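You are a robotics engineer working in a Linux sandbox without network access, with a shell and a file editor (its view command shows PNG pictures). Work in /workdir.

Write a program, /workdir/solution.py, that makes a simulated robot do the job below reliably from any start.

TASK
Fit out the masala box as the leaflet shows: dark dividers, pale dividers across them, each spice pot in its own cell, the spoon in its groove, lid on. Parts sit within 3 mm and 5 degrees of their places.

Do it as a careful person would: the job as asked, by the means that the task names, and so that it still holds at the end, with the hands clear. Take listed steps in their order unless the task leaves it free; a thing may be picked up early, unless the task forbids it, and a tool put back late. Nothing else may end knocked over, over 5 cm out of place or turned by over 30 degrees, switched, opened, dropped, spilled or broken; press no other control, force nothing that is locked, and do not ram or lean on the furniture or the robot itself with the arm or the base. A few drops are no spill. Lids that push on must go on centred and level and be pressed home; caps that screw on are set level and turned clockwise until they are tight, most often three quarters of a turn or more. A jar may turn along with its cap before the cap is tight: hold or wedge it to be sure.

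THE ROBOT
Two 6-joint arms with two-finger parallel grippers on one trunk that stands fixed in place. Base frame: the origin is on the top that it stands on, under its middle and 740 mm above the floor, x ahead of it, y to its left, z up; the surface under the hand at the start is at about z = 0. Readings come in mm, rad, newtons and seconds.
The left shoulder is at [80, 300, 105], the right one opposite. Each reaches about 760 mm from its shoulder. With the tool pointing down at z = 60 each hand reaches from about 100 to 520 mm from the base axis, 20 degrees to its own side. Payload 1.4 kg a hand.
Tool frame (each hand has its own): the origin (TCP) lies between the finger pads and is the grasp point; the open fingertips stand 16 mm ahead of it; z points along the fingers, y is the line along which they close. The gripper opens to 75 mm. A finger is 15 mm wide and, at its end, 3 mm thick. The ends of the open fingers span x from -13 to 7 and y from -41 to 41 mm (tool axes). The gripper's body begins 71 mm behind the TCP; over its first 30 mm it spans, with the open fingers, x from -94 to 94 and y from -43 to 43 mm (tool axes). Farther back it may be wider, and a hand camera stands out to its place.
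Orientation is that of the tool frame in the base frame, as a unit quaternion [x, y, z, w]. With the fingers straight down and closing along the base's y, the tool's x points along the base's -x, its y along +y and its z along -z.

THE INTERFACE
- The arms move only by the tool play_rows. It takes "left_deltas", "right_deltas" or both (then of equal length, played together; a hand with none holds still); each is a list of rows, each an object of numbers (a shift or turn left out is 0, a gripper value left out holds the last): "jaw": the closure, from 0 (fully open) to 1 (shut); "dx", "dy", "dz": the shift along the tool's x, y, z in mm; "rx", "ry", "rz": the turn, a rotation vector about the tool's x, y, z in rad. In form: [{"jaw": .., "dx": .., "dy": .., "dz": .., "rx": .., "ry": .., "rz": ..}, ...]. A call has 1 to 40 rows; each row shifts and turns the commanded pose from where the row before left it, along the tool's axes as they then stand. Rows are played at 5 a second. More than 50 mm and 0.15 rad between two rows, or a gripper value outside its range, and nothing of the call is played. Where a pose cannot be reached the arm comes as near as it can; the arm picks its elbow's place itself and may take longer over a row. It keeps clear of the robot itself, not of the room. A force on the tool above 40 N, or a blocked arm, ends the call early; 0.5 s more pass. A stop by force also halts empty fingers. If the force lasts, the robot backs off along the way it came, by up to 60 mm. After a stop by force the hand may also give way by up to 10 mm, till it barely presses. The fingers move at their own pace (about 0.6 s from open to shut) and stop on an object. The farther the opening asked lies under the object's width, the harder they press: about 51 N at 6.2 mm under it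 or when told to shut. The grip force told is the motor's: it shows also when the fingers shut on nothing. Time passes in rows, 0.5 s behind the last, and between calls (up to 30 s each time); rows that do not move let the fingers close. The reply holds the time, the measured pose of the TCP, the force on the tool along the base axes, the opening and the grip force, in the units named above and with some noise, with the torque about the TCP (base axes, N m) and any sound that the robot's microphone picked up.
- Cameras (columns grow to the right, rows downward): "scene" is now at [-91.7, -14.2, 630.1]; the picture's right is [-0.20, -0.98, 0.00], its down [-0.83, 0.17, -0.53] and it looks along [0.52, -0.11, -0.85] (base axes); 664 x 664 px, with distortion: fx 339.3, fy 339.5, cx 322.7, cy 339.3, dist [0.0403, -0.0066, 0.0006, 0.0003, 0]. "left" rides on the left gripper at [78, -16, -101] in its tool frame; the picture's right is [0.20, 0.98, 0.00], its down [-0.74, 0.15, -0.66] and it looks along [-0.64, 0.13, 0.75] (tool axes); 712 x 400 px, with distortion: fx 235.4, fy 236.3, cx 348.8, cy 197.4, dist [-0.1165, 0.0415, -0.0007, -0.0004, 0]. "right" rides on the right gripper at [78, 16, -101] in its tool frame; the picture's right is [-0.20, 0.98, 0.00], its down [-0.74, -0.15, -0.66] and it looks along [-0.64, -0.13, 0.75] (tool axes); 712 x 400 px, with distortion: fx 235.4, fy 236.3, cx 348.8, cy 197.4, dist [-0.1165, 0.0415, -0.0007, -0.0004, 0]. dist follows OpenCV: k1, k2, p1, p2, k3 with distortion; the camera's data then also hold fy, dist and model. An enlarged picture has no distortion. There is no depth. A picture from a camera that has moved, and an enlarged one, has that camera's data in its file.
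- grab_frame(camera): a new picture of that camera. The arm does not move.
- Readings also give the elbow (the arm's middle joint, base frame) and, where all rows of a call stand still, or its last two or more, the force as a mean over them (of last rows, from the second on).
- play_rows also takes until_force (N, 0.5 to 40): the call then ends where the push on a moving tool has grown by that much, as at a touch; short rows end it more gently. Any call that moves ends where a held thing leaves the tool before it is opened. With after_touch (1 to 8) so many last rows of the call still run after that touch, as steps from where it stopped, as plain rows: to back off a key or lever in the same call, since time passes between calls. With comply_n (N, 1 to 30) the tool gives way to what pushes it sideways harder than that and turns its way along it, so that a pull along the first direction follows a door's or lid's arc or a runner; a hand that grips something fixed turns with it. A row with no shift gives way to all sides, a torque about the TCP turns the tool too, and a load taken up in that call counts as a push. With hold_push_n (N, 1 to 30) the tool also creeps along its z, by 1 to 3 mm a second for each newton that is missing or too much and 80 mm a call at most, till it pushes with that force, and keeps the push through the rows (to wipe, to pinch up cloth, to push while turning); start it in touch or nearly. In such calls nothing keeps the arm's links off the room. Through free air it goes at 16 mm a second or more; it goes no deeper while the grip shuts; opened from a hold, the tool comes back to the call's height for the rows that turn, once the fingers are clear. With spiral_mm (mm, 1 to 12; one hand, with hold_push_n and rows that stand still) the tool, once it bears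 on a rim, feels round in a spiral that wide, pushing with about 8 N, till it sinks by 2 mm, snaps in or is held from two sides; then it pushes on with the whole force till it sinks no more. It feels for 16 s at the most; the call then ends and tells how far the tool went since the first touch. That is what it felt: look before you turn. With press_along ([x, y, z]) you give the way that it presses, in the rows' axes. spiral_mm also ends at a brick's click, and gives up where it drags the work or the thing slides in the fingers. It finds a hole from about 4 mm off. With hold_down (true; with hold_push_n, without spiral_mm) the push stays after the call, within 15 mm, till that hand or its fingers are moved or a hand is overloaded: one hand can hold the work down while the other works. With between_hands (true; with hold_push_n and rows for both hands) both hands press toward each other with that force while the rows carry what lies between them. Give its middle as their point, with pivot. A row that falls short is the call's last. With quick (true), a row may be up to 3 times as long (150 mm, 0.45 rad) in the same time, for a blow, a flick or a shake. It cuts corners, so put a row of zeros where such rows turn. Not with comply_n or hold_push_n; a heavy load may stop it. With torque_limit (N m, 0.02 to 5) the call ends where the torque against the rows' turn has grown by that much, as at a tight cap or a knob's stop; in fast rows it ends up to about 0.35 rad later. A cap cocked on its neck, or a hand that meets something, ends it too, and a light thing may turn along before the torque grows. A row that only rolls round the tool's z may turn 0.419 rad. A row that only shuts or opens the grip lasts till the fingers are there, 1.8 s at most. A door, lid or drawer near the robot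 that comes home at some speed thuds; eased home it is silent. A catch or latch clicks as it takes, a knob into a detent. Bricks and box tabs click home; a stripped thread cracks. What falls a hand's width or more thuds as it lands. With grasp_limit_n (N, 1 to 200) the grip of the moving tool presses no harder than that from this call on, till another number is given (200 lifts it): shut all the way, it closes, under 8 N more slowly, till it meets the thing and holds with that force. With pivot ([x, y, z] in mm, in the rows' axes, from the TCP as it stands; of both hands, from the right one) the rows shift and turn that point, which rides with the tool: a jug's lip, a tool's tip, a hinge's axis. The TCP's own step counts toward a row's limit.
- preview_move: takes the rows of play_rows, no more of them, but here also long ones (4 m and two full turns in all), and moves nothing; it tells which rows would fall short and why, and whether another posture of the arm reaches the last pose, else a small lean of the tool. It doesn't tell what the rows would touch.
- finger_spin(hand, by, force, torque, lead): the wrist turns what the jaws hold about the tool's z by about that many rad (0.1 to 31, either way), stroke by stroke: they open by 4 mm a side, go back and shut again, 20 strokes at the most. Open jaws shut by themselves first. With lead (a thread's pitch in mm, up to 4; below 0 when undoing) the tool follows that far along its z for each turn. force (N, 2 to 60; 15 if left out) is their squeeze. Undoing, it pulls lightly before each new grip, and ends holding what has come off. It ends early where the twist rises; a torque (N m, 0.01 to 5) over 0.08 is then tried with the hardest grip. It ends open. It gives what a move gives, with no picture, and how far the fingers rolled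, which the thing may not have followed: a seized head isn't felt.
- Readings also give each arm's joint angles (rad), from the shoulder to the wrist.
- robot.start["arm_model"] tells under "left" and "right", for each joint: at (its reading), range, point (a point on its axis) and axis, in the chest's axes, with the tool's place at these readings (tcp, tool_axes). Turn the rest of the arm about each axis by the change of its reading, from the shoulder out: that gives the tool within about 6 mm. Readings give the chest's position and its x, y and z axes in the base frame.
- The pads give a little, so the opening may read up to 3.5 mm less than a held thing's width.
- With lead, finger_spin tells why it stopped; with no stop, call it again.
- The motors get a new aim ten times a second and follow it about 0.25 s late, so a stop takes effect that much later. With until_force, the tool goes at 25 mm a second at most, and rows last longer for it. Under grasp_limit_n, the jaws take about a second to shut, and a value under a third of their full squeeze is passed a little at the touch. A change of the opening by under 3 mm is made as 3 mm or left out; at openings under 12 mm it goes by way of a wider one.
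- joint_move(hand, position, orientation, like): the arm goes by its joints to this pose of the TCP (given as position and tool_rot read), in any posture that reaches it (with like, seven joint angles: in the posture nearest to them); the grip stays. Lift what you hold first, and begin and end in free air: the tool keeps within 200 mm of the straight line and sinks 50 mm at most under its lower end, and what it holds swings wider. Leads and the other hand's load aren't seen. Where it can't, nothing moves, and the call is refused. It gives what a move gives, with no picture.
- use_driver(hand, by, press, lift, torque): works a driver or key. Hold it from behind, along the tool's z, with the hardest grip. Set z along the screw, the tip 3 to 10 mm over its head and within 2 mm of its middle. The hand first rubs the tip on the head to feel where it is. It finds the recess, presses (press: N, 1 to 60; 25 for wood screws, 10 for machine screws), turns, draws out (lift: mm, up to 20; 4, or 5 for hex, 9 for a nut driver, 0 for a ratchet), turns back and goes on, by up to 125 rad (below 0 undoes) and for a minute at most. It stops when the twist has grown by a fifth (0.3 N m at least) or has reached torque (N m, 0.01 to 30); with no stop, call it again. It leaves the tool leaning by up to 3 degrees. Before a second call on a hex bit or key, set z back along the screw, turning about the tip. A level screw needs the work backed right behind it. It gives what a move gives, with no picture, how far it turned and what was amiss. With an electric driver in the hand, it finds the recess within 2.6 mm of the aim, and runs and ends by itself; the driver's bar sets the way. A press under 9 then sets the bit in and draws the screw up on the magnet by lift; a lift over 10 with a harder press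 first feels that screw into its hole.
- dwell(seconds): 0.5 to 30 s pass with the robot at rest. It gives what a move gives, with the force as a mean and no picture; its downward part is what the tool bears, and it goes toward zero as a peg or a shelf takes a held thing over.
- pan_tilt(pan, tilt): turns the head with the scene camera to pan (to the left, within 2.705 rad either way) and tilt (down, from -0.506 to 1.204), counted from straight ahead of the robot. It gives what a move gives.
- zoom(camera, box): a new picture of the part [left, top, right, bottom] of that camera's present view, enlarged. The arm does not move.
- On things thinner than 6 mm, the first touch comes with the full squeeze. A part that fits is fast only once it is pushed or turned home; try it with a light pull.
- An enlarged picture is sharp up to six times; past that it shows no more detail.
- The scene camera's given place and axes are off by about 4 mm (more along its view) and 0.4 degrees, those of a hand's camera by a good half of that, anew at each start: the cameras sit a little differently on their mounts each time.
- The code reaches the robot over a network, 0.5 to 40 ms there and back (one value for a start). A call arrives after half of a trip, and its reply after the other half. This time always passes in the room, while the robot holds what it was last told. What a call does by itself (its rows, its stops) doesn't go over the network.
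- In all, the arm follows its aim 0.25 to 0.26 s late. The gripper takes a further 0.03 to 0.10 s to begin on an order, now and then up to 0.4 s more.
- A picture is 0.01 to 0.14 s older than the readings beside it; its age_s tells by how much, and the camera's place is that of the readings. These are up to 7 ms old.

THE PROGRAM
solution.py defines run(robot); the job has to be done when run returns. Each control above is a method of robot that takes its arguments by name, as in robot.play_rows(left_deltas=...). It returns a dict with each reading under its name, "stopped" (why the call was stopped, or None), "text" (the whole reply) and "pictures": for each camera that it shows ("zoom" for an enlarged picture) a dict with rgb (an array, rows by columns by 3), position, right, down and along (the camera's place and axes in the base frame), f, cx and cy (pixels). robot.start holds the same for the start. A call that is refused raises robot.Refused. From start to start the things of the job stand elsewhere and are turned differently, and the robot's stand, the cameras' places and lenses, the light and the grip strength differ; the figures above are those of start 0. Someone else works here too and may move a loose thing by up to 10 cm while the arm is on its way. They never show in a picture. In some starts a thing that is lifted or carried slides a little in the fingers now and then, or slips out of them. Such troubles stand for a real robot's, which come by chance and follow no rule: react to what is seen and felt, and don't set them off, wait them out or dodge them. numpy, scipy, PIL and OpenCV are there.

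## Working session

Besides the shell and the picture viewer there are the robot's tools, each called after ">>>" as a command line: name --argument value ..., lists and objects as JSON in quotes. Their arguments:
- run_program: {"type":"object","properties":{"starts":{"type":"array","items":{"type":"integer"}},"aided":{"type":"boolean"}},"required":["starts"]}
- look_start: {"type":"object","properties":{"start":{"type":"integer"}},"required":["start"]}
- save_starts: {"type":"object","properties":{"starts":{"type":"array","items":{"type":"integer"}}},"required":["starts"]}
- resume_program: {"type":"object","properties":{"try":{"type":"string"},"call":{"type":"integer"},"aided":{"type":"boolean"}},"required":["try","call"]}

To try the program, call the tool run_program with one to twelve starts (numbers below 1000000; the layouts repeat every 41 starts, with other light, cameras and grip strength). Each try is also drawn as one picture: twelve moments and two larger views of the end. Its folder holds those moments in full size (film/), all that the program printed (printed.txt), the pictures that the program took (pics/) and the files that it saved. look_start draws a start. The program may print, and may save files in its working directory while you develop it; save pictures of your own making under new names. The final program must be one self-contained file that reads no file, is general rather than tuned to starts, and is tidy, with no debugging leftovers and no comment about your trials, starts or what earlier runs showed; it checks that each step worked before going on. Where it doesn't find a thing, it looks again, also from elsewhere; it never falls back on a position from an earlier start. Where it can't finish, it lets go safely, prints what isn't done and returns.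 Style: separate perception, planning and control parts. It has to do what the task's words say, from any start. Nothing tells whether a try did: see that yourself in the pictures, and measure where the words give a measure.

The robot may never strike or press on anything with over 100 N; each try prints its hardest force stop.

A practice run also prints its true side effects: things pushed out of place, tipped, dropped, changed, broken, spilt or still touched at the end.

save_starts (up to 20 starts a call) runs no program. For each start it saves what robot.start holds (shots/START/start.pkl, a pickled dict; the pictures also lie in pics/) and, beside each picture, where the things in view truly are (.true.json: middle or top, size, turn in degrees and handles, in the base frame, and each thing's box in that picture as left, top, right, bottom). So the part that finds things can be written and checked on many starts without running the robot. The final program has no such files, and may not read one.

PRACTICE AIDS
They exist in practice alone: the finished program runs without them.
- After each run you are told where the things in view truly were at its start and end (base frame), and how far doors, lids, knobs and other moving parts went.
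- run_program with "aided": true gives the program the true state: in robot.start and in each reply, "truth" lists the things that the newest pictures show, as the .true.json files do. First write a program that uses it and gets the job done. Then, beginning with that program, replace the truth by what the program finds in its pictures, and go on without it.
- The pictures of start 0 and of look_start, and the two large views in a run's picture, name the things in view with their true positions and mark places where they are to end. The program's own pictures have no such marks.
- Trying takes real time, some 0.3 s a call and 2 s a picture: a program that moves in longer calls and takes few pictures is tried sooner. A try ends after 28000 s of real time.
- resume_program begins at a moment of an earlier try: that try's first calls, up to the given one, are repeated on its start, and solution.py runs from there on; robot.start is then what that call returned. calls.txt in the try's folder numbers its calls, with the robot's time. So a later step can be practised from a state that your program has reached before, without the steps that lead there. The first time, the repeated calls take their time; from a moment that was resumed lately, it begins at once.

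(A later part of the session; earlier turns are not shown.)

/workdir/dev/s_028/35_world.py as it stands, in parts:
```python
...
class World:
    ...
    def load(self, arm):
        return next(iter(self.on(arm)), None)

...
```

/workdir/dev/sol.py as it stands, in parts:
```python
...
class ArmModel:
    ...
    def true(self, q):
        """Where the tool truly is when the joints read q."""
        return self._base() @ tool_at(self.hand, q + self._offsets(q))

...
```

```bash
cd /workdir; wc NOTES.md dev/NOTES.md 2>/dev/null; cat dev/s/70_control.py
```

```text
  23  509 2998 NOTES.md
   4   70  446 dev/NOTES.md
  27  579 3444 total

# ======================================================================================
# Control
# ======================================================================================

MOST_ROWS = 40


def straight(start, end, step=30.0, turn=0.12):
    """Poses along a straight line, the last of them at its end."""
    way = change(start, end)
    count = int(max(np.linalg.norm(way[:3]) / step, np.linalg.norm(way[3:]) / turn)) + 1
    return [between(start, end, (i + 1) / count) for i in range(count)]


def offset_like(T, actual, wanted):
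    """T, shifted and turned about its own origin as it takes to get from actual to wanted."""
    return pose(wanted[:3, :3] @ actual[:3, :3].T @ T[:3, :3], T[:3, 3] + wanted[:3, 3] - actual[:3, 3])


def rows_along(aims):
    """The rows that lead from the first of these poses through the others."""
    return [dict(zip(("dx", "dy", "dz", "rx", "ry", "rz"), change(A, B).tolist())) for A, B in zip(aims, aims[1:])]


class Hands:
    """Moves the arms. Tool poses are true ones, as far as the arms' models know them."""

    def __init__(self, robot, arms, planner):
        self.robot, self.arms, self.planner = robot, arms, planner

    def _take(self, reply):
        for arm in self.arms.values():
            arm.read(reply)
        return reply

    def play(self, arm, aims, jaw=None):
        """Leads the commanded pose through these aims. Returns whether the arm could reach them all."""
        for first in range(0, len(aims), MOST_ROWS):
            rows = rows_along([arm.aim, *aims[first:first + MOST_ROWS]])
            if jaw is not None:
                rows[0]["jaw"] = float(jaw)
            try:
                reply = self._take(self.robot.play_rows(**{f"{arm.hand}_deltas": rows}))
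            except self.robot.Refused as refusal:
                raise Trouble(str(refusal)) from None
            arm.aim = aims[first + len(rows) - 1]
            if reply["stopped"] or "out of reach" in reply["text"]:
                arm.aim, arm.aim_sure = arm.reading, False
                if reply["stopped"]:
                    raise Trouble(reply["stopped"])
                return False
        return True

    def _would_follow(self, arm, aims):
        """Asks the robot whether it can follow these aims."""
        picked = [aims[i] for i in np.linspace(len(aims) - 1, 0, min(len(aims), MOST_ROWS)).astype(int)[::-1]]
        try:
            reply = self.robot.preview_move(**{f"{arm.hand}_deltas": rows_along([arm.aim, *picked])})
        except self.robot.Refused:
            return False
        return "fall short" not in reply["text"]

    def _anchor(self, arm):
        """Makes the commanded pose a known one again; the hand must be in free air."""
        if not arm.aim_sure:
            aim = arm.reading
            try:
                self._take(self.robot.joint_move(hand=arm.hand, position=aim[:3, 3].tolist(),
                                                 orientation=Rotation.from_matrix(aim[:3, :3]).as_quat().tolist()))
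                arm.aim, arm.aim_sure = aim, True
            except self.robot.Refused:
                arm.aim = aim

    def _way(self, arm, end, onward=()):
        """Aims along a clear way to these joint angles, or None. The robot has to accept them and the onward ones."""
        for other in self.arms.values():
            if other is not arm and not other.parked and end is not arm.park:
                self.travel(other, other.park)
        self._anchor(arm)
        for route in itertools.islice(self.planner.routes(arm, end), 5):
            aims = [arm.aim]
            for q in route:
                aims += straight(aims[-1], tool_at(arm.hand, q), 45, 0.14)
            if self._would_follow(arm, [*aims[1:], *onward]):
                return aims[1:]
        return None

    def can_reach(self, arm, end):
        return self._way(arm, end) is not None

    def can_work(self, arm, tool, hover):
        """Whether the arm can get over this tool pose, down to it, and a little to each side of it."""
        stances = [arm.model.joints(T) for T in (over(tool, hover), *(shift(*p) @ tool for p in circle(6, -1, 4)))]
        if any(q is None for q in stances):
            return False
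        return self._way(arm, stances[0], [tool_at(arm.hand, q) for q in stances[1:]]) is not None

    def travel(self, arm, end, opening=None):
        """Takes the arm along a clear way to these joint angles."""
        aims = self._way(arm, end)
        if aims is None:
            arm.aim_sure = False
            raise Trouble(f"the {arm.hand} arm has no clear way")
        if not self.play(arm, aims, None if opening is None else 1 - opening / FULL_OPENING):
            raise Trouble(f"the {arm.hand} arm fell short")

    def travel_over(self, arm, tool, height, opening=None):
        """Takes the hand to this height over a tool pose; with a load, as much higher as it may sag."""
        end = arm.model.joints(over(tool, height / 2))
        if joint_room(end) < 0:
            raise Trouble(f"the {arm.hand} arm cannot get there")
        height += SAG * (self.planner.world.load(arm) is not None)
        self.travel(arm, arm.model.joints_toward(end, over(tool, height)), opening)

    def aim_for(self, arm, tool):
        """The command that brings the tool to this pose, if it trails its command as it does now."""
        return offset_like(arm.aim, arm.reading, arm.reading_at(tool))

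    def go(self, arm, tool, step=20.0):
        """Moves in a straight line. Returns whether the arm could reach all of it."""
        aims = straight(arm.aim, self.aim_for(arm, tool), step)
        return self.play(arm, aims + aims[-1:])

    def lift(self, arm, height):
        """Raises the hand by this much, as straight as its joints allow."""
        self.go(arm, arm.model.true(arm.model.joints_toward(arm.q, over(arm.pose, height))), 12)

    def settle(self, arm, tool, level=1.0, height=2.0, turn=0.5, tries=4):
        """Corrects until the readings put the tool this near to the pose, in mm and degrees."""
        for _ in range(tries):
            off = arm.pose[:3, 3] - tool[:3, 3]
            if np.hypot(*off[:2]) < level and abs(off[2]) < height and np.linalg.norm(change(arm.pose, tool)[3:]) < turn * DEG:
                return
            if not self.go(arm, tool):
                raise Trouble(f"the {arm.hand} arm fell short")

    def wiggle(self, arm, aim, place, radius, turn):
        """Circles what the hand holds at this place in it, twisting it to and fro, and comes back."""
        middle = aim @ place
        path = [flat(radius * np.cos(a), radius * np.sin(a), turn * np.sin(0.6 * a)) for a in np.arange(1, 13) * np.pi / 3]
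        self.play(arm, [middle @ step @ inv(place) for step in path] + [aim])

    def jaws(self, arm, opening):
        self.play(arm, [arm.aim], 1 - opening / FULL_OPENING)
```

```bash
cd /workdir/dev; cat s/10_geometry.py s/20_kit.py s/25_estimate.py
```

```text
"""Fits out the masala box as its leaflet shows.

Lengths are in mm and angles in rad. A pose is a 4 x 4 matrix; a small change of a pose is a
six-vector (shift, then turn) in that pose's own axes.

The file has these parts: geometry, the parts of the kit, the arms' model, perception, planning,
control, and the job itself.
"""
import itertools
from contextlib import suppress
from dataclasses import dataclass

import cv2
import numpy as np
from scipy.linalg import block_diag
from scipy.spatial.transform import Rotation

DEG = np.pi / 180
HANDS = ("left", "right")


class Trouble(Exception):
    """A step did not work out."""


# ======================================================================================
# Geometry
# ======================================================================================

def rot(vector):
    return cv2.Rodrigues(np.array(vector, float))[0]


def rx(angle):
    return rot((angle, 0, 0))


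def ry(angle):
    return rot((0, angle, 0))


def rz(angle):
    return rot((0, 0, angle))


def rotvec(R):
    return Rotation.from_matrix(R).as_rotvec()


def pose(R=None, p=(0, 0, 0)):
    T = np.eye(4)
    T[:3, 3] = p
    if R is not None:
        T[:3, :3] = R
    return T


def shift(x=0.0, y=0.0, z=0.0):
    return pose(None, (x, y, z))


def flat(x, y, yaw=0.0, z=0.0):
    """The pose of something that stands upright."""
    return pose(rz(yaw), (x, y, z))


UPRIGHT = flat(0, 0)


def inv(T):
    return pose(T[:3, :3].T, -T[:3, :3].T @ T[:3, 3])


def apply(T, points):
    return np.asarray(points, float) @ T[:3, :3].T + T[:3, 3]


def twist(change):
    return pose(rot(change[3:]), change[:3])


def change(A, B):
    """The six-vector that leads from pose A to pose B."""
    T = inv(A) @ B
    return np.r_[T[:3, 3], rotvec(T[:3, :3])]


def adjoint(T):
    """Carries a six-vector from the axes of T into those that T is given in."""
    R, p = T[:3, :3], T[:3, 3]
    return np.block([[R, np.cross(p, R.T).T], [np.zeros((3, 3)), R]])


def spread(shifts, turns):
    """A covariance from standard deviations in mm and in degrees."""
    return np.diag(np.r_[np.broadcast_to(shifts, 3), np.broadcast_to(turns, 3) * DEG] ** 2)


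def yaw_of(T):
    return np.arctan2(T[1, 0], T[0, 0])


def lean_of(T):
    return np.arccos(np.clip(T[2, 2], -1, 1))


def grounded(T, z=0.0):
    return flat(T[0, 3], T[1, 3], yaw_of(T), z)


def apart(A, B):
    """The level distance between two poses."""
    return np.hypot(*(A[:2, 3] - B[:2, 3]))


def between(A, B, part):
    turn = rotvec(A[:3, :3].T @ B[:3, :3])
    return pose(A[:3, :3] @ rot(turn * part), A[:3, 3] + (B[:3, 3] - A[:3, 3]) * part)


def grid(*axes):
    return np.array(list(itertools.product(*axes)), float)


def circle(radius, z, count):
    angle = np.arange(count) * 2 * np.pi / count
    return np.c_[radius * np.cos(angle), radius * np.sin(angle), np.full(count, z)]


class Shape:
    """A solid of blocks (x0, x1, y0, y1, z0, z1) and upright drums (x, y, radius, z0, z1).

    Its outline is made of the blocks' creases, the drums' sides and the given rings (x, y, radius, z).
    """

    def __init__(self, blocks=(), drums=(), rings=(), step=3.0, fewest=1):
        blocks = np.array(blocks, float).reshape(-1, 3, 2)
        self.low, self.high = blocks.min(2), blocks.max(2)
        self.drums = np.array(drums, float).reshape(-1, 5)
        self.step = step
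        edges = list(self._creases(fewest))
        for x, y, radius, z in rings:
            ring = circle(1.0, 0.0, int(2 * np.pi * radius / step))
            edges.append((ring * radius + (x, y, z), np.cross((0, 0, 1), ring)))
        self.points, self.tangents = (np.vstack(part) for part in zip(*edges))
        lows = [*self.low, *[(x - r, y - r, z0) for x, y, r, z0, _ in self.drums]]
        highs = [*self.high, *[(x + r, y + r, z1) for x, y, r, _, z1 in self.drums]]
        self.bounds = np.array([np.min(lows, 0), np.max(highs, 0)])
        self.corners = grid(*self.bounds.T)

    def _creases(self, fewest):
        axes = np.eye(3)
        for (low, high), a in itertools.product(zip(self.low, self.high), range(3)):
            u, w = (a + 1) % 3, (a + 2) % 3
            count = max(fewest, round((high[a] - low[a]) / self.step))
            along = low[a] + (np.arange(count) + 0.5) * (high[a] - low[a]) / count
            for at_u, at_w in grid((low[u], high[u]), (low[w], high[w])):
                line = along[:, None] * axes[a] + at_u * axes[u] + at_w * axes[w]
                solid = sum(self.distance(line + 0.05 * (i * axes[u] + j * axes[w])) < 0
                            for i in (-1, 1) for j in (-1, 1))
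                line = line[solid % 2 == 1]
                yield line, np.tile(axes[a], (len(line), 1))

    def outline(self, eye):
        """Points on the edges that may show from this eye, and the edges' directions there."""
        points, tangents = [self.points], [self.tangents]
        for x, y, radius, z0, z1 in self.drums:
            way = eye[:2] - (x, y)
            if np.hypot(*way) > 1.1 * radius:
                z = np.arange(z0 + self.step / 2, z1, self.step)
                for side in (-1, 1):
                    angle = np.arctan2(way[1], way[0]) + side * np.arccos(radius / np.hypot(*way))
                    points.append(grid([x + radius * np.cos(angle)], [y + radius * np.sin(angle)], z))
                    tangents.append(np.tile((0.0, 0.0, 1.0), (len(z), 1)))
        return np.vstack(points), np.vstack(tangents)

    def hides(self, eye, points, skin=0.08):
        """Whether the solid lies between the eye and each point."""
        way = points - eye
        way[np.abs(way) < 1e-9] = 1e-9
        a = (self.low + skin - eye) / way[:, None]
        b = (self.high - skin - eye) / way[:, None]
        enter, leave = np.minimum(a, b).max(2), np.maximum(a, b).min(2)
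        hidden = ((enter < leave) & (enter < 1) & (leave > 0)).any(1)
        for x, y, radius, z0, z1 in self.drums:
            off, square = eye[:2] - (x, y), (way[:, :2] ** 2).sum(1)
            middle = -way[:, :2] @ off / square
            half = np.sqrt(np.maximum(middle ** 2 - (off @ off - (radius - skin) ** 2) / square, 0))
            a, b = (z0 + skin - eye[2]) / way[:, 2], (z1 - skin - eye[2]) / way[:, 2]
            enter = np.maximum(middle - half, np.minimum(a, b))
            leave = np.minimum(middle + half, np.maximum(a, b))
            hidden |= (enter < leave) & (enter < 1) & (leave > 0)
        return hidden

    def distance(self, points):
        """How far each point lies from the solid; below zero inside it."""
        def from_gaps(gaps):
            return np.linalg.norm(np.maximum(gaps, 0), axis=-1) + np.minimum(gaps.max(-1), 0)
        gaps = np.maximum(self.low - points[:, None], points[:, None] - self.high)
        nearest = from_gaps(gaps).min(1, initial=np.inf)
        for x, y, radius, z0, z1 in self.drums:
            gaps = np.c_[np.hypot(points[:, 0] - x, points[:, 1] - y) - radius,
                         np.maximum(z0 - points[:, 2], points[:, 2] - z1)]
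            nearest = np.minimum(nearest, from_gaps(gaps))
        return nearest


# ======================================================================================
# The parts of the kit and their places, from the leaflet
#
# Each part's frame lies under its middle. The box's x runs along the groove to the right and
# its y from the groove to the back.
# ======================================================================================

FLOOR, LEDGE, RIM = 6.0, 24.0, 34.0
GRID_Y, PITCH, SLOT = 16.0, 58.0, 2.6
DIVIDER_HALF, DIVIDER_HEIGHT = 87.0, 26.0
POT_RADIUS, POT_HEIGHT = 25.0, 42.0
SPOON_REST_HEIGHT = 12.0
LEAFLET_LEAN = 30 * DEG


def unslotted(half):
    """The stretches of a wall or a divider that lie beside its two slots."""
    inner, outer = PITCH / 2 - SLOT, PITCH / 2 + SLOT
    return (-half, -outer), (-inner, inner), (outer, half)


def box_shape():
    front, back = GRID_Y - 88, GRID_Y + 88
    blocks = [(-98, 98, -114, 114, 0, FLOOR), (-63, 63, -104, -77, FLOOR, 20),
              (-88, 88, back, 108, FLOOR, RIM), (-88, 88, -108, -104, FLOOR, RIM), (-88, 88, -77, front, FLOOR, RIM)]
    for s in (-1, 1):
        blocks += [(s * 92, s * 98, -114, 114, FLOOR, LEDGE), (-92, 92, s * 108, s * 114, FLOOR, LEDGE),
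                   (s * 88, s * 92, -108, 108, FLOOR, RIM), (s * 63, s * 88, -104, -77, FLOOR, RIM)]
        blocks += [(a, b, GRID_Y + s * 85, GRID_Y + s * 88, FLOOR, RIM) for a, b in unslotted(88)]
        blocks += [(s * 85, s * 88, GRID_Y + a, GRID_Y + b, FLOOR, RIM) for a, b in unslotted(85)]
    return Shape(blocks)


def divider_shape(notches_up):
    whole, notched = ((0, 13), (13, 26)) if notches_up else ((13, 26), (0, 13))
    return Shape([(-DIVIDER_HALF, DIVIDER_HALF, -2, 2, *whole)]
                 + [(a, b, -2, 2, *notched) for a, b in unslotted(DIVIDER_HALF)], step=2.0, fewest=7)


def lid_shape():
    blocks = [(-84, 84, -5, 5, 30, 33)]
    for s in (-1, 1):
        blocks += [(s * 93, s * 98, -114, 114, 0, 30), (-93, 93, s * 109, s * 114, 0, 30),
                   (s * 84, s * 98, -114, 114, 30, 33), (-84, 84, s * 100, s * 114, 30, 33)]
    return Shape(blocks, drums=[(0, 0, 9, 45, 55)])


BOX, LID = box_shape(), lid_shape()
DARK, PALE = divider_shape(True), divider_shape(False)
POT = Shape(drums=[(0, 0, 25.2, 0, 41)], step=2.0,
            rings=[(0, 0, 25.45, 6.65), (0, 0, 25.35, 29.7), (0, 0, 25.6, 41.05), (0, 0, 22.3, 41.9)])
SPOON = Shape([(-56, 35, -4.4, 4.4, 2, 5.4)], drums=[(45, 0, 9, 0.5, 3.2)], step=1.5, fewest=4,
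              rings=[(45, 0, 11.1, 6.5), (45, 0, 9.7, 6.5), (45, 0, 6.7, 3.3)])
RACK = Shape([(-55, 55, -50, 50, 0, FLOOR)]
             + [(s * 39, s * 55, y0, y1, FLOOR, 15) for s in (-1, 1)
                for y0, y1 in ((-50, -44.8), (-39.2, -16.8), (-11.2, 11.2), (16.8, 39.2), (44.8, 50))])
SPOON_REST = Shape([(-40, 40, -15, 15, 0, 3), (-40, -32, -15, 15, 3, 12), (32, 40, -15, 15, 3, 12)])
LEAFLET = Shape([(0, 1, -210, 210, 0, 300)], step=6.0)

# Where the dividers stand in their rack, and where they go in the box.
RACKED = [(kind, shift(0, y, FLOOR)) for kind, y in (("dark", 42), ("dark", 14), ("pale", -14), ("pale", -42))]
SLOTS = {"dark": [flat(0, GRID_Y + s * PITCH / 2, 0, FLOOR) for s in (1, -1)],
         "pale": [flat(s * PITCH / 2, GRID_Y, 90 * DEG, FLOOR) for s in (1, -1)]}

# The pots, row by row from the back and each row from the left.
POT_ROWS = (("yellow", "red", "green"), ("black", "white", "brown"), ("orange", "pink", "beige"))
CELLS = {colour: shift((column - 1) * PITCH, GRID_Y + (1 - row) * PITCH, FLOOR)
         for row, colours in enumerate(POT_ROWS) for column, colour in enumerate(colours)}
GROOVE = shift(0, -90.5, 20)
LID_ON = shift(0, 0, LEDGE)


# ======================================================================================
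# Estimation
# ======================================================================================

class Estimate:
    """Numbers that are only roughly known, with one covariance for them all: a Kalman filter.

    Its methods take where, a function that gives a pose, and the unknowns on which that depends.
    """

    def __init__(self):
        self.values, self.cov = np.zeros(0), np.zeros((0, 0))

    def add(self, deviations):
        """Takes in new unknowns that start at zero. Returns their indices."""
        self.values = np.r_[self.values, np.zeros(len(deviations))]
        self.cov = block_diag(self.cov, np.diag(np.square(deviations)))
        return list(range(len(self.values) - len(deviations), len(self.values)))

    def loosen(self, unknowns, deviations):
        self.cov[unknowns, unknowns] += np.square(deviations)

    def _slopes(self, where, unknowns):
        here, slopes = where(), np.zeros((6, len(self.values)))
        for i in unknowns:
            self.values[i] += 1e-4
            slopes[:, i] = change(here, where()) / 1e-4
            self.values[i] -= 1e-4
        return slopes

    def doubt(self, where, unknowns):
        """The covariance of the pose."""
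        H = self._slopes(where, unknowns)
        return H @ self.cov @ H.T

    def surprise(self, where, unknowns, seen, noise):
        miss = change(where(), seen)
        return miss @ np.linalg.solve(self.doubt(where, unknowns) + noise, miss)

    def learn(self, where, unknowns, seen, noise):
        """Takes in that the pose was seen here. A very surprising sight counts for less."""
        noise = noise * max(1.0, self.surprise(where, unknowns, seen, noise) / 25)
        before = self.values
        for _ in range(2):
            H = self._slopes(where, unknowns)
            gain = self.cov @ H.T @ np.linalg.inv(H @ self.cov @ H.T + noise)
            self.values = before + gain @ (change(where(), seen) + H @ (self.values - before))
        self.cov -= gain @ H @ self.cov
        self.cov = (self.cov + self.cov.T) / 2
```

```bash
cd /workdir; ls shots | wc -l; ls shots/0 shots/0/pics; python3 -c "
import json
j=json.load(open('shots/0/pics/000_scene.true.json'))
t=j if isinstance(j,list) else j.get('things',j)
for x in t: print(str(x)[:260])
" | head -8; ls runs | sed 's/.*start//' | awk '{print $1%41}' | sort -n | uniq -c | tr '\n' ' '; cat dev/s/35_world.py
```

```text
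40
shots/0:
pics
start.pkl

shots/0/pics:
000_left.json
000_left.png
000_left.true.json
000_right.json
000_right.png
000_right.true.json
000_scene.json
000_scene.png
000_scene.true.json
{'name': 'wooden masala box', 'centre': [369.0, -158.0, 17.0], 'size': [196.0, 228.0, 34.0], 'yaw': -91.0, 'tilt': 0, 'foot_top_z': [0.0, 34.0], 'box': [292, 260, 400, 358]}
{'name': 'dark divider', 'centre': [441.0, 98.0, 19.0], 'size': [175.0, 4.0, 26.0], 'yaw': 9.0, 'tilt': 0, 'foot_top_z': [6.0, 32.0], 'box': [217, 268, 239, 330]}
{'name': 'pale divider', 'centre': [450.0, 43.0, 19.0], 'size': [175.0, 4.0, 26.0], 'yaw': 9.0, 'tilt': 0, 'foot_top_z': [6.0, 32.0], 'box': [240, 261, 263, 322]}
{'name': 'dark divider', 'centre': [446.0, 70.0, 19.0], 'size': [175.0, 4.0, 26.0], 'yaw': 9.0, 'tilt': 0, 'foot_top_z': [6.0, 32.0], 'box': [229, 265, 251, 326]}
{'name': 'pale divider', 'centre': [455.0, 15.0, 19.0], 'size': [175.0, 4.0, 26.0], 'yaw': 9.0, 'tilt': 0, 'foot_top_z': [6.0, 32.0], 'box': [251, 258, 275, 319]}
{'name': 'yellow turmeric pot', 'centre': [104.0, -153.0, 21.0], 'size': [50.0, 50.0, 42.0], 'yaw': 123.0, 'tilt': 0, 'foot_top_z': [0.0, 42.0], 'box': [359, 396, 389, 429]}
{'name': 'red chilli pot', 'centre': [203.0, 40.0, 21.0], 'size': [50.0, 50.0, 42.0], 'yaw': -93.0, 'tilt': 0, 'foot_top_z': [0.0, 42.0], 'box': [250, 369, 279, 401]}
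{'name': 'green cardamom pot', 'centre': [149.0, -452.0, 21.0], 'size': [50.0, 50.0, 42.0], 'yaw': 129.0, 'tilt': 0, 'foot_top_z': [0.0, 42.0], 'box': [499, 347, 530, 378]}
      5 0       8 1       7 2       5 3       6 4       4 5       5 6       5 7      15 8       4 9       4 10       8 11       5 12       6 13       4 14       5 15       2 16       3 17       2 18       1 19       1 20       2 21       1 22       1 23       1 24       2 25       1 26       1 27       2 28       2 29       1 30       1 31       1 32       1 33       1 34       2 35       2 36       3 37       2 38       3 39 
# ======================================================================================
# What is known about the table
# ======================================================================================

class Thing:
    """A part with its pose. place is counted from its base: another thing, an arm, or None for the table.

    A part is astray when it has come to rest in some other way than flat on the table or in a place of its
    own. haunts are the bases and places where it has lain or was about to be put.
    """

    def __init__(self, estimate, name, kind, shape):
        self.estimate, self.name, self.kind, self.shape = estimate, name, kind, shape
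        self.base, self.place, self.unknowns, self.astray = None, None, [], False
        self.gripped, self.last_seen, self.haunts = None, None, []
        self.radius, self.score = np.linalg.norm(shape.bounds[1, :2]), 0.0

    @property
    def known(self):
        return self.place is not None and (not isinstance(self.base, Thing) or self.base.known)

    @property
    def pose(self):
        if self.unknowns:
            return self.place @ twist(self.estimate.values[self.unknowns])
        return self.place if self.base is None else self.base.pose @ self.place

    def put(self, base, place):
        self.base, self.place, self.unknowns, self.astray = base, place, [], False

    def stand(self, place, doubt, astray=False):
        """Has it rest loose within about this distance of a pose."""
        self.put(None, place)
        self.unknowns, self.astray = self.estimate.add(np.zeros(6)), astray
        self.nudged(doubt)

    def nudged(self, by):
        if self.unknowns:
            turns = np.array([self.astray, self.astray, self.kind != "pot"]) / self.radius
            self.estimate.loosen(self.unknowns, by * np.r_[1, 1, self.astray, turns])


class World:
    def __init__(self):
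        self.estimate = Estimate()
        self.things = []
        self.leaflet = self._new("leaflet", "leaflet", LEAFLET)
        self.box, self.lid = self._new("box", "box", BOX), self._new("lid", "lid", LID)
        self.rack, self.rest = self._new("divider rack", "rack", RACK), self._new("spoon rest", "rest", SPOON_REST)
        self.spoon = self._new("spoon", "spoon", SPOON, self.rest, shift(z=SPOON_REST_HEIGHT))
        self.dividers = [self._new(f"{kind} divider", kind, DARK if kind == "dark" else PALE, self.rack, place)
                         for kind, place in RACKED]
        self.pots = {colour: self._new(f"{colour} pot", "pot", POT) for colour in CELLS}
        self.table = np.vstack([circle(70, 0, 8)[:, :2] + (x, base[1]) for base in BASES.values() for x in (-180, 60)])

    def _new(self, name, kind, shape, base=None, place=None):
        thing = Thing(self.estimate, name, kind, shape)
        self.things.append(thing)
        if base is not None:
            thing.put(base, place)
            thing.haunts.append((base, place))
        return thing

    def on(self, base):
        return [thing for thing in self.things if thing.base is base and thing.place is not None]

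    def standing(self):
        """The parts that are known to rest loose."""
        return [thing for thing in self.things if thing.unknowns]

    def group(self, thing):
        """The shapes of a thing and of what it carries, with their poses in its frame."""
        return [(thing.shape, np.eye(4))] + [(part.shape, part.place) for part in self.on(thing)]

    def load(self, arm):
        return next(iter(self.on(arm)), None)

    def around(self, thing=None):
        """The shapes and poses of all that is known, but for this thing and what it carries."""
        return [(other.shape, other.pose) for other in self.things
                if other.known and (thing is None or thing not in (other, other.base))]

    def lose(self, thing):
        """Forgets where a thing is. What it carries is taken to have gone with it."""
        for part in (thing, *self.on(thing)):
            if part.known:
                part.last_seen = part.pose
        thing.put(None, None)

    def taken(self, thing, place):
        """Whether something else stands on the table where this thing would at this place."""
        footprint = apply(place, grid(*(np.linspace(low + 6, high - 6, 7) for low, high in thing.shape.bounds.T[:2]), [3]))
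        return any(shape.distance(apply(inv(T), footprint)).min() < -1 for shape, T in self.around(thing))

    def widen_table(self, points):
        self.table = cv2.convexHull(np.vstack([self.table, points]).astype(np.float32))[:, 0]

    def inside_table(self, points):
        """How far each point lies inside the table's edge, seen from above."""
        sides = np.roll(self.table, -1, 0) - self.table
        inward = sides[:, ::-1] * (-1, 1) / np.linalg.norm(sides, axis=1)[:, None]
        return (points[:, :2] @ inward.T - (self.table * inward).sum(1)).min(1)
```

```bash
cd /workdir; python3 -c "
import json
j=json.load(open('shots/0/pics/000_scene.true.json'))
t=j if isinstance(j,list) else j.get('things',j)
for x in t[14:]: print(str(x)[:260])
"; sed -n 1,130p dev/s/30_arms.py
```

```text
{'name': 'little wooden spice spoon', 'centre': [193.0, -209.0, 16.0], 'size': [112.0, 22.0, 7.0], 'yaw': -70.0, 'tilt': 0, 'foot_top_z': [12.0, 19.0], 'box': [363, 352, 410, 383]}
{'name': 'glazed masala box lid', 'centre': [427.0, -430.0, 28.0], 'size': [196.0, 228.0, 56.0], 'yaw': 15.0, 'tilt': 0, 'foot_top_z': [0.0, 56.0], 'box': [383, 227, 462, 318]}

# ======================================================================================
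# The arms: kinematics, bulk, and the model of what their readings leave out
# ======================================================================================

BASES = {"left": np.array([60.0, 300.0, 0.0]), "right": np.array([60.0, -300.0, 0.0])}
SHOULDER, UPPER_ARM, FOREARM, WRIST = np.array([20.0, 0, 105]), 264.0, np.array([245.0, 0, 60]), 74.0
WRIST_IN_TOOL = np.array([-44.0, 0, -166.3])
TOOL_AXES = np.array([[0, 0, 1.0], [0, 1, 0], [-1, 0, 0]])
JOINT_LOW = np.array([-2.5, -1.45, 0.42, -1.53, -1.53, -2.05])
JOINT_HIGH = np.array([2.5, 2.0, 3.0, 1.53, 1.53, 2.05])
FULL_OPENING, FINGERTIP = 75.0, 16.0


def pointing(heading, tilt=0.0):
    """The tool's axes with the fingers down, then tilted out towards the heading."""
    return rz(heading) @ ry(np.pi - tilt)


def joints_for(hand, tool):
    """The joint angles that put the tool at this pose, or None."""
    centre = apply(tool, WRIST_IN_TOOL) - BASES[hand]
    swing = np.arctan2(centre[1], centre[0])
    M = rz(-swing) @ tool[:3, :3] @ TOOL_AXES.T
    pitch = np.arctan2(-M[2, 0], M[0, 0])
    out = np.hypot(*centre[:2]) - WRIST * np.cos(pitch) - SHOULDER[0]
    up = centre[2] + WRIST * np.sin(pitch) - SHOULDER[2]
    forearm = np.linalg.norm(FOREARM)
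    cosine = (out ** 2 + up ** 2 - UPPER_ARM ** 2 - forearm ** 2) / (2 * UPPER_ARM * forearm)
    if abs(cosine) > 1:
        return None
    bend = np.arccos(cosine)
    shoulder = np.arctan2(out, up) - np.arctan2(forearm * np.sin(bend), UPPER_ARM + forearm * cosine)
    elbow = bend + np.arctan2(FOREARM[2], FOREARM[0])
    return np.array([swing, shoulder, elbow, pitch - shoulder - elbow + np.pi / 2,
                     np.arcsin(np.clip(M[1, 0], -1, 1)), np.arctan2(-M[1, 2], M[1, 1])])


def joint_room(q):
    """How far the joints are from their limits."""
    return -1.0 if q is None else min((q - JOINT_LOW).min(), (JOINT_HIGH - q).min())


def links(hand, q):
    """The places of shoulder, elbow and wrist, and the tool's pose."""
    R = rz(q[0])
    shoulder = BASES[hand] + R @ SHOULDER
    R = R @ ry(q[1])
    elbow = shoulder + R[:, 2] * UPPER_ARM
    R = R @ ry(q[2] - np.pi / 2)
    wrist = elbow + R @ FOREARM
    R = R @ ry(q[3])
    centre = wrist + R[:, 0] * WRIST
    R = R @ rz(q[4]) @ rx(q[5]) @ TOOL_AXES
    return shoulder, elbow, wrist, pose(R, centre - R @ WRIST_IN_TOOL)


def tool_at(hand, q):
    return links(hand, q)[3]


def finger_points(opening):
    """Points on both fingers' surfaces, in the tool's frame."""
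    points = []
    for z, back, thick in ((16, -5, 3), (9, -10, 4.5), (1, -16, 6), (-11, -26, 9), (-24, -38, 14),
                           (-40, -52, 19), (-55, -65, 25)):
        for x, y in ((8, 0), (8, thick), (back / 2, 0.8 * thick), (back, 0), (back, 0.5 * thick)):
            points += [(x, side * (opening / 2 + y), z) for side in (-1, 1)]
    return np.array(points, float)


def body_balls(hand):
    """Balls (x, y, z, radius) that cover the gripper's body and camera, in the tool's frame."""
    side = -1 if hand == "left" else 1
    body = np.c_[grid((-78, -37, 4), (-30, 0, 30), (-82, -108)), np.full(18, 19.0)]
    cube = grid(*[(-7.5, 7.5)] * 3) @ (rz(0.2 * side) @ ry(-41 * DEG)).T + (82, 17 * side, -105)
    return np.vstack([body, np.c_[cube, np.full(8, 9.0)],
                      [(50, 10 * side, -120, 18), (20, 0, -128, 18), (-44, 0, -130, 42), (*WRIST_IN_TOOL, 46)]])


def arm_balls(hand, q):
    """Balls that cover the links, from the upper arm to the wrist."""
    shoulder, elbow, wrist, _ = links(hand, q)
    knee = elbow + rz(q[0]) @ ry(q[1] + q[2] - np.pi / 2) @ (60, 0, 60)
    upper = [(*(shoulder + (elbow - shoulder) * t), r) for t, r in ((0.3, 40), (0.55, 42), (0.8, 55), (1, 58))]
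    lower = [(*(knee + (wrist - knee) * t), r) for t, r in ((0, 52), (0.33, 42), (0.66, 42), (1, 48))]
    return np.array(upper + lower)


class ArmModel:
    """What one arm's readings leave out.

    The unknowns are an offset of each joint, the give of shoulder, elbow and wrist under the
    arm's weight, and a shift of its base.
    """

    def __init__(self, hand, estimate):
        self.hand, self.estimate = hand, estimate
        self.unknowns = estimate.add(np.r_[np.array([1.2, 1.5, 1.5, 2.5, 2.5, 2.5, 0.7, 0.7, 0.4]) * DEG, 3, 3, 2])

    def _offsets(self, q):
        values = self.estimate.values[self.unknowns]
        shoulder, elbow, wrist, tool = links(self.hand, q)
        weight, outward = apply(tool, (-30, 0, -110)), rz(q[0])[:, 0]
        levers = np.array([(weight - joint) @ outward for joint in (shoulder, elbow, wrist)]) / (300, 300, 100)
        return values[:6] + np.r_[0, values[6:9] * levers, 0, 0]

    def _base(self):
        return shift(*self.estimate.values[self.unknowns[9:]])

    def true(self, q):
        """Where the tool truly is when the joints read q."""
        return self._base() @ tool_at(self.hand, q + self._offsets(q))

    def joints(self, tool):
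        """What the joints read when the tool truly is at this pose, or None."""
        q = joints_for(self.hand, inv(self._base()) @ tool)
        return q if q is None else q - self._offsets(q - self._offsets(q))

    def joints_toward(self, q, tool):
        """The joints that come nearest to this pose from q. To get there, the hand may lean outward a little."""
        start, outward, room = self.true(q), -rz(q[0])[:, 1], min(joint_room(q), 0.02)
        for share, lean in itertools.product((1, 0.75, 0.5, 0.25), (0, 3, 7, 12)):
            T = between(start, tool, share)
            nearer = self.joints(pose(rot(outward * lean * DEG) @ T[:3, :3], T[:3, 3]))
            if joint_room(nearer) >= room:
                return nearer
        return q
```

```bash
cd /workdir; cat dev/s/40_fitting.py; cat dev/hook.py | head -120
```

```text
# ======================================================================================
# Perception: pictures, and fitting the parts' edges to them
# ======================================================================================

def camera_pose(picture):
    axes = np.array([picture["right"], picture["down"], picture["along"]]).T
    return pose(Rotation.from_matrix(axes).as_matrix(), picture["position"])


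class Lens:
    def __init__(self, picture):
        self.size = np.array(picture["rgb"].shape[1::-1])
        self.f = np.array([picture["f"], picture.get("fy", picture["f"])])
        # A whole picture lies half a pixel off against the enlarged ones, which have no distortion.
        self.centre = np.array([picture["cx"], picture["cy"]]) - 0.5 * ("dist" in picture)
        self.dist = np.array(picture.get("dist", np.zeros(5)), float)

    def pixels(self, points):
        """Pixels of points in the camera's axes; those behind or beside it land far outside."""
        x, y = np.moveaxis(points[..., :2] / np.maximum(points[..., 2:], 1e-3), -1, 0)
        k1, k2, p1, p2, k3 = self.dist
        r = np.minimum(x * x + y * y, 5.0)
        gain = 1 + r * (k1 + r * (k2 + r * k3))
        bent = np.stack([x * gain + 2 * p1 * x * y + p2 * (r + 2 * x * x),
                         y * gain + 2 * p2 * x * y + p1 * (r + 2 * y * y)], -1)
        return np.where(points[..., 2:] > 5, np.clip(bent * self.f + self.centre, -9999, 9999), -9999.0)

    def rays(self, pixels):
        K = np.array([[self.f[0], 0, self.centre[0]], [0, self.f[1], self.centre[1]], [0, 0, 1]])
        plane = cv2.undistortPoints(np.array(pixels, float)[:, None], K, self.dist)[:, 0]
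        return np.c_[plane, np.ones(len(plane))]

    def shows(self, pixels, border=4):
        return ((pixels > border) & (pixels < self.size - 1 - border)).all(-1)


def chroma(logs):
    """Red and blue against green, which the light's strength does not change."""
    return logs[..., [0, 2]] - logs[..., 1:2]


def sample(image, pixels):
    pixels = pixels.astype(np.float32)
    values = cv2.remap(image, pixels[..., 0], pixels[..., 1], cv2.INTER_LINEAR, borderMode=cv2.BORDER_REPLICATE)
    return values.reshape(*pixels.shape[:2], -1)


class View:
    """A picture, the camera that it comes from, that camera's pose, and a mask of where the robot is in the way."""

    def __init__(self, picture, source, table_chroma=None):
        self.lens, self.source, self.camera = Lens(picture), source, source.pose
        self.light = cv2.GaussianBlur(picture["rgb"].astype(np.float32) + 8, (0, 0), 0.6)
        self.logs = np.log(self.light)
        self.covered = np.zeros(self.logs.shape[:2], np.uint8)
        if table_chroma is not None:
            self.mark_table(table_chroma)

    def mark_table(self, table_chroma):
        """Rates each pixel from 0, the table's colour, to 1, that of something else."""
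        unlike = np.linalg.norm(chroma(cv2.GaussianBlur(self.logs, (0, 0), 0.7)) - table_chroma, axis=-1)
        self.foreign = np.clip((unlike - 0.14) / 0.22, 0, 1).astype(np.float32)

    def project(self, points):
        return self.lens.pixels(apply(inv(self.camera), points))

    def on_level(self, pixels, z=0.0):
        """The points at height z that these pixels show."""
        rays = self.lens.rays(pixels) @ self.camera[:3, :3].T
        return self.camera[:3, 3] + rays * ((z - self.camera[2, 3]) / np.minimum(rays[:, 2:], -1e-3))

    def slid(self, point, z):
        """The point at height z that shows at the same pixel as this one."""
        eye = self.camera[:3, 3]
        return eye + (point - eye) * (eye[2] - z) / (eye[2] - point[2])

    def cover(self, points, margin=3.0):
        """Masks the convex hull of these points."""
        local = apply(inv(self.camera), points)
        pixels = self.lens.pixels(local[local[:, 2] > 5])
        if len(pixels) >= 3:
            hull = cv2.convexHull(np.round(pixels).astype(np.int32))
            cv2.fillConvexPoly(self.covered, hull, 1)
            cv2.polylines(self.covered, [hull], True, 1, max(1, int(2 * margin)))

    def open_at(self, pixels):
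        inside = self.lens.shows(pixels)
        column, row = np.moveaxis(np.where(inside[..., None], pixels, 0).astype(int), -1, 0)
        return inside & (self.covered[row, column] == 0)


def hidden_by(solids, eye, points, skin=0.08):
    """Whether any of the solids, each a shape and its pose, hides each point from the eye."""
    hidden = np.zeros(len(points), bool)
    for shape, T in solids:
        back = inv(T)
        hidden |= shape.hides(apply(back, eye), apply(back, points), skin)
    return hidden


def edge_peaks(image, pixels, normals, reach, stride, polarity=None, count=4):
    """The strongest steps of an image along each normal: their offsets in pixels and their sizes.

    Without a polarity any step counts, and its size is taken in proportion to the brightness.
    """
    offsets = np.arange(-reach - 2, reach + 3) * stride
    line = pixels[:, None] + offsets[:, None] * normals[:, None]
    along = (normals[:, ::-1] * (-stride, stride))[:, None]
    profile = sum(sample(image, line + k * along) for k in range(-2, 3)) / 5
    step = profile[:, 2:] - profile[:, :-2]
    size = np.linalg.norm(step, axis=2) if polarity is None else step[..., 0] * polarity[:, None]
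    before, here, after = size[:, :-2], size[:, 1:-1], size[:, 2:]
    peak = (here > before) & (here >= after) & (here > 0)
    between_pixels = np.where(peak, 0.5 * (before - after) / np.minimum(before - 2 * here + after, -1e-9), 0)
    if polarity is None:
        here = np.linalg.norm(np.log(profile[:, 3:-1] / profile[:, 1:-3]), axis=2)
    best = np.argsort(-here * peak, axis=1)[:, :count]
    return (np.take_along_axis(offsets[2:-2] + stride * between_pixels, best, 1),
            np.take_along_axis(here * peak, best, 1))


def alone(shape):
    return [(shape, np.eye(4))]


class Fit:
    """Finds the pose of a rigid group of parts from their edges in one or more views.

    parts are shapes with their poses in the group's frame, others are solids that stand around.
    guess and cov tell what is known beforehand. The result is in pose; score tells from 0 to 1
    how well the edges were met, count how many points of them were in view, and noise is the
    covariance that the pictures alone leave.
    """

    def __init__(self, views, parts, guess, cov, others=(), starts=120):
        self.views, self.parts, self.others = views, parts, list(others)
        self.guess, self.cov, self.pose = guess, cov, guess
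        self.score, self.count, self.noise = 0.0, 0, cov
        self.random = np.random.default_rng(0)
        # Silhouettes against the table lead from a rough guess; all the edges finish.
        search = cov
        for _ in range(2 if self._swing(cov) > 7 else 0):
            if self._step(True, search, starts):
                search = search / 6
        while self._swing(search) > 5 and self._step(False, search, starts):
            search = search / 4
        for narrower, tries in ((1, starts), (16, starts // 6), (100, 1)):
            if not self._step(False, search / narrower, tries):
                self.score = 0.0

    def _swing(self, cov):
        """By how many pixels the edges move, typically, within this covariance."""
        slopes = [self._edges(view, 150)[3] for view in self.views]
        return max((np.sqrt(np.mean((J @ cov * J).sum(1))) for J in slopes if len(J)), default=0.0)

    def _solids(self):
        return [(shape, self.pose @ T) for shape, T in self.parts] + self.others

    def _edges(self, view, most):
        """The edge points in view: pixels, normals, and how each moves along its normal with the pose."""
        eye, points, tangents = view.camera[:3, 3], [], []
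        for shape, T in self.parts:
            p, t = shape.outline(apply(inv(self.pose @ T), eye))
            points.append(apply(T, p))
            tangents.append(t @ T[:3, :3].T)
        points, tangents = np.vstack(points), np.vstack(tangents)
        to_camera = inv(view.camera) @ self.pose
        keep = np.flatnonzero(view.open_at(view.lens.pixels(apply(to_camera, points))))
        keep = self.random.permutation(keep)[:3 * most]
        keep = keep[~hidden_by(self._solids(), eye, apply(self.pose, points[keep]))][:most]
        points, tangents = points[keep], tangents[keep]
        pixels = view.lens.pixels(apply(to_camera, points))
        moves = np.stack([view.lens.pixels(apply(to_camera, points + 0.01 * axis)) - pixels
                          for axis in np.eye(3)], 1) / 0.01
        along = np.einsum("ni,nij->nj", tangents, moves)
        normals = along[:, ::-1] * (1, -1) / (np.linalg.norm(along, axis=1)[:, None] + 1e-9)
        slopes = np.einsum("nij,nj->ni", moves, normals)
        return points, pixels, normals, np.c_[slopes, np.cross(points, slopes)]

    def _matches(self, view, by_silhouette, search, most):
        """For each edge point in view: its slopes, and the offsets and worth of the steps it may lie on."""
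        _, pixels, normals, J = self._edges(view, 3 * most if by_silhouette else most)
        if len(J) < 4:
            return None
        reach = 3 * np.sqrt(np.percentile((J @ search * J).sum(1), 90)) + 3
        if not by_silhouette:
            stride = max(1.0, reach / 20)
            image = view.light if stride < 1.3 else cv2.GaussianBlur(view.light, (0, 0), 0.5 * stride)
            offsets, sizes = edge_peaks(image, pixels, normals, int(reach / stride), stride, count=5)
            return J, offsets, sizes ** 2 / (sizes ** 2 + 0.06 ** 2)
        gap = max(2.0, view.lens.f[0] / 300)
        behind, ahead = (hidden_by(self._solids(), view.camera[:3, 3], view.on_level(pixels + s * gap * normals, 0.2), 0)
                         for s in (-1, 1))
        rim = behind != ahead
        if rim.sum() < 25:
            return None
        stride = max(1.0, reach / 30)
        image = cv2.GaussianBlur(view.foreign, (0, 0), 0.6 * stride)
        offsets, sizes = edge_peaks(image, pixels[rim], normals[rim], int(reach / stride), stride,
                                    np.where(ahead[rim], 1, -1), 5)
        return J[rim], offsets, sizes ** 2 / (sizes ** 2 + 0.2 ** 2)

    def _step(self, by_silhouette, search, tries):
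        """Slides the edges onto the pictures' steps from many starts and keeps the best outcome."""
        found = [self._matches(view, by_silhouette, search, 350 if tries > 1 else 1500) for view in self.views]
        found = [match for match in found if match]
        if not found:
            return False
        J, offsets, worth = (np.vstack(part) for part in zip(*found))
        prior, so_far = np.linalg.inv(self.cov), change(self.guess, self.pose)
        moves = self.random.normal(size=(tries, 6)) @ np.linalg.cholesky(search).T * 1.2
        moves[0] = 0
        swing = np.sqrt(np.mean((J @ search * J).sum(1)))
        finest = max(2.0 if by_silhouette else 1.0, swing / 6)
        products = (J[:, :, None] * J[:, None]).reshape(len(J), 36)
        for width in np.geomspace(max(swing / 1.5, finest), finest, 7):
            misses = offsets - (moves @ J.T)[..., None]
            weights = worth / (1 + (misses / width) ** 2) ** 2
            nearest = weights.argmax(2)[..., None]
            weights, misses = (np.take_along_axis(part, nearest, 2)[..., 0] for part in (weights, misses))
            trust = min(1.0, 300 / len(J)) / width ** 2
            information = trust * (weights @ products).reshape(-1, 6, 6)
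            pull = trust * (weights * misses) @ J - (so_far + moves) @ prior
            moves += np.linalg.solve(information + prior, pull[..., None])[..., 0]
        total = so_far + moves
        best = np.argmax(weights.mean(1) - 0.002 * (total @ prior * total).sum(1))
        self.pose = self.pose @ twist(moves[best])
        self.score, self.count = weights[best].mean(), len(J)
        self.noise = np.linalg.inv(information[best] + 1e-4 * prior)
        return True



# ---------------------------------- development harness ----------------------------------
import pickle, io, base64, time, traceback, sys, zlib
np.set_printoptions(precision=1, suppress=True, linewidth=200)
_LOG = []; _N = [0]; _JOB = [None]; _FITN = [0]; _SAVEFITS = [True]; _TRUTH = [None]
def log(*a):
    s = ' '.join(str(x) for x in a); _LOG.append(s)
def say(*a):
    log(*a); print(*a)
def v6(T):
    return np.r_[T[:3, 3], rotvec(T[:3, :3]) / DEG]
def xyz(T): return np.r_[T[:3, 3], yaw_of(T) / DEG, lean_of(T) / DEG]
_REC = []; _FITS = []; _PICN = [2]
_LAST = {}
def _watch(tr):
    for t in tr:
        if 'divider' in t['name'] and 'rack' not in t['name']: continue
        o = _LAST.get(t['name']); _LAST[t['name']] = t
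        held = _JOB[0] is not None and any(isinstance(x.base, Arm) and x.name.split()[0 if x.kind == 'pot' else -1] in t['name'].split() for x in _JOB[0].world.things)
        if o and not held and (np.linalg.norm(np.subtract(o['centre'], t['centre'])) > 9 or abs(o['tilt'] - t['tilt']) > 8): log(f"   TRUTH {t['name']} {o['centre']} -> {t['centre']} yaw {o['yaw']}->{t['yaw']} tilt {t['tilt']}")
class Proxy:
    def __init__(s, r): s._r = r; s.start = r.start; s.Refused = r.Refused
    def __getattr__(s, name):
        f = getattr(s._r, name)
        def call(**k):
            _N[0] += 1
            try: r = f(**k)
            except s._r.Refused as e:
                log(f'#{_N[0]} {name} REFUSED {e}'); raise
            if r.get('truth'): _watch(r['truth']); _TRUTH[0] = r['truth']
            o = f"#{_N[0]} t={r.get('clock', 0):.1f} {name} "
            if name == 'play_rows':
                h = 'left' if 'left_deltas' in k else 'right'; rows = k[h + '_deltas']
                o += f"{h[0]} n={len(rows)} jaw={[round(x['jaw'],2) for x in rows if 'jaw' in x]} {dict((a,b) for a,b in k.items() if 'deltas' not in a) or ''} p={np.array(r[h+'_position'])} F={np.array(r[h+'_ft_force'])} op={r[h+'_opening']} g={r[h+'_grasp_force']}"
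            elif name in ('zoom', 'grab_frame'): o += str(list(k.values()))
            if name == 'preview_move':
                log(o + ('ok' if 'fall short' not in r['text'] else 'NO ' + r['text'][:150])); _REC.append((_N[0], name, k, r)); return r
            if r.get('stopped'): o += ' STOPPED ' + str(r['stopped'])
            t = r.get('text', '')
            extra = [l for l in t.split('\n') if l and not any(l.startswith(p) for p in ('left_', 'right_', 'clock', 'chest', 'head pan', 'left joints allow', 'right joints allow'))]
            if name not in ('zoom', 'grab_frame') and extra: o += ' TXT ' + ' | '.join(extra)[:400]
            log(o)
            for p in r.get('pictures', {}).values(): _PICN[0] += 1; p['idx'] = _PICN[0]
            _REC.append((_N[0], name, k, {a: b for a, b in r.items() if a not in ('pictures', 'arm_model')}))
            return r
        return call
_fit_init = Fit.__init__
_NAMES = {id(v): k for k, v in list(globals().items()) if isinstance(v, Shape)}
def _fit(s, views, parts, guess, cov, others=(), starts=120):
    _fit_init(s, views, parts, guess, cov, others, starts); _FITN[0] += 1
    nm = _NAMES.get(id(parts[0][0]), 'fing') + (f'+{len(parts)-1}' if len(parts) > 1 else '')
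    log(f'   fit{_FITN[0]} {nm} sc={s.score:.2f} n={s.count} moved={v6(inv(guess) @ s.pose)} at={xyz(s.pose)}')
    if len(parts) == 1 and _JOB[0] is not None:
        t = [t for t in _JOB[0].world.things if t.shape is parts[0][0] and isinstance(t.base, Arm)]
        b = truth('wooden masala box')
        if t and b and _JOB[0].world.box.known:
            c = apply(s.pose, (0, 0, parts[0][0].bounds[:, 2].mean())); key = t[0].name.split()[0] if t[0].kind != 'lid' else 'lid'
            tt = min(truth(key) or [None], key=lambda x: x and np.linalg.norm(np.subtract(x['centre'], c)))
            if tt: _LOG[-1] += f" err(rel box)={c - _JOB[0].world.box.pose[:3, 3] - (np.subtract(tt['centre'], b[0]['centre']) + (0, 0, 17))} tilt {tt['tilt']}"
    _FITS.append(dict(n=_FITN[0], call=_N[0], name=nm, views=[(v.idx, v.camera.copy(), cv2.imencode('.png', v.covered)[1].tobytes(), v.tc) for v in views],
        parts=[(_NAMES.get(id(a)), T) for a, T in parts], others=[(_NAMES.get(id(a)), T) for a, T in s.others], guess=guess, cov=cov, starts=starts, pose=s.pose, score=s.score, count=s.count, truth=_TRUTH[0]))
_vinit = View.__init__
def _vi(s, picture, camera, tc=None): _vinit(s, picture, camera, tc); s.idx = picture.get('idx', 2); s.tc = tc
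View.__init__ = _vi
Fit.__init__ = _fit
def _trace(cls, name):
    f = getattr(cls, name)
    def g(s, *a, **k):
        log(f'>> {name} ' + ' '.join(getattr(x, 'name', getattr(x, 'hand', '')) if not isinstance(x, Transfer) else f'[{x.arm.hand} tilt {np.degrees(np.arcsin(-x.grip[2,0])):.0f} cost {x.cost:.1f}]' for x in a))
        return f(s, *a, **k)
    setattr(cls, name, g)
for _n, _f in list(vars(Job).items()):
    if callable(_f) and not _n.startswith('_') and _n not in ('measure', 'sight', 'check_grip', 'lost_grip', 'sink', 'search', 'line_up', 'lookouts', 'centre', 'visit', 'complete'): _trace(Job, _n)
_jinit = Job.__init__
def _ji(s, r): _JOB[0] = s; _jinit(s, r)
Job.__init__ = _ji
_tinit = Trouble.__init__
def _tr(s, *a): log('!! TROUBLE', *a); _tinit(s, *a)
Trouble.__init__ = _tr
_SH = {k: v for k, v in list(globals().items()) if isinstance(v, Shape)}
class _P(pickle.Pickler):
    def persistent_id(s, o):
        if isinstance(o, Proxy): return 'robot'
        if isinstance(o, Shape): return _NAMES.get(id(o))
        if isinstance(o, (View, Fit)): return 'none'
        if isinstance(o, type) and o.__module__ == Job.__module__: return 'cls:' + o.__name__
class _U(pickle.Unpickler):
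    def persistent_load(s, i):
        if i == 'robot': return s.robot
        if i == 'none': return None
        return globals()[i[4:]] if i.startswith('cls:') else _SH[i]
def checkpoint(job, tag=''):
    b = io.BytesIO(); _P(b).dump(job); open(f'state_{_N[0]}.bin', 'wb').write(b.getvalue()); log(f'== checkpoint call {_N[0]} {tag}')
def restore(robot, text, n):
    u = _U(io.BytesIO(zlib.decompress(base64.b64decode(text)))); u.robot = robot; _N[0] = n; _JOB[0] = u.load(); return _JOB[0]
def truth(name):
    return [t for t in (_TRUTH[0] or []) if name in t['name']]
_run = run
def run(robot):
    t0 = time.time(); r = Proxy(robot)
    try: globals().get('experiment', _run)(r)
    except BaseException: log(traceback.format_exc()); print(traceback.format_exc().split("\n")[-2][:100])
    for t in _TRUTH[0] or []: log('END', t['name'], t['centre'], t['yaw'], t['tilt'])
    open('log.txt', 'w').write('\n'.join(_LOG) + '\n'); pickle.dump(_REC, open('rec.pkl', 'wb')); pickle.dump(_FITS, open('fits.pkl', 'wb'))
    pickle.dump({a: b for a, b in robot.start.items() if a != 'pictures'}, open('start.pkl', 'wb'))
    print(f'calls {_N[0]} real {time.time() - t0:.0f}s')
_HELD = {}
def _held(tr):
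    J = _JOB[0]
    if J is None: return
    for x in J.world.things:
        if isinstance(x.base, Arm):
            key = x.name.split()[0] if x.kind != 'lid' else 'lid'
            c = apply(x.pose, (0, 0, x.shape.bounds[:, 2].mean()))
            tt = min([t for t in tr if key in t['name'].split() and 'rest' not in t['name']] or [None], key=lambda t: t and np.linalg.norm(np.subtract(t['centre'], c)))
            if tt:
                p = apply(inv(x.base.pose), tt['centre']); o = _HELD.get(x); _HELD[x] = p
                if o is not None and np.linalg.norm(p - o) > 3: log(f"   HELD {x.name} moved {p - o} tilt {tt['tilt']} z {tt['centre'][2]}")
        else: _HELD.pop(x, None)
```

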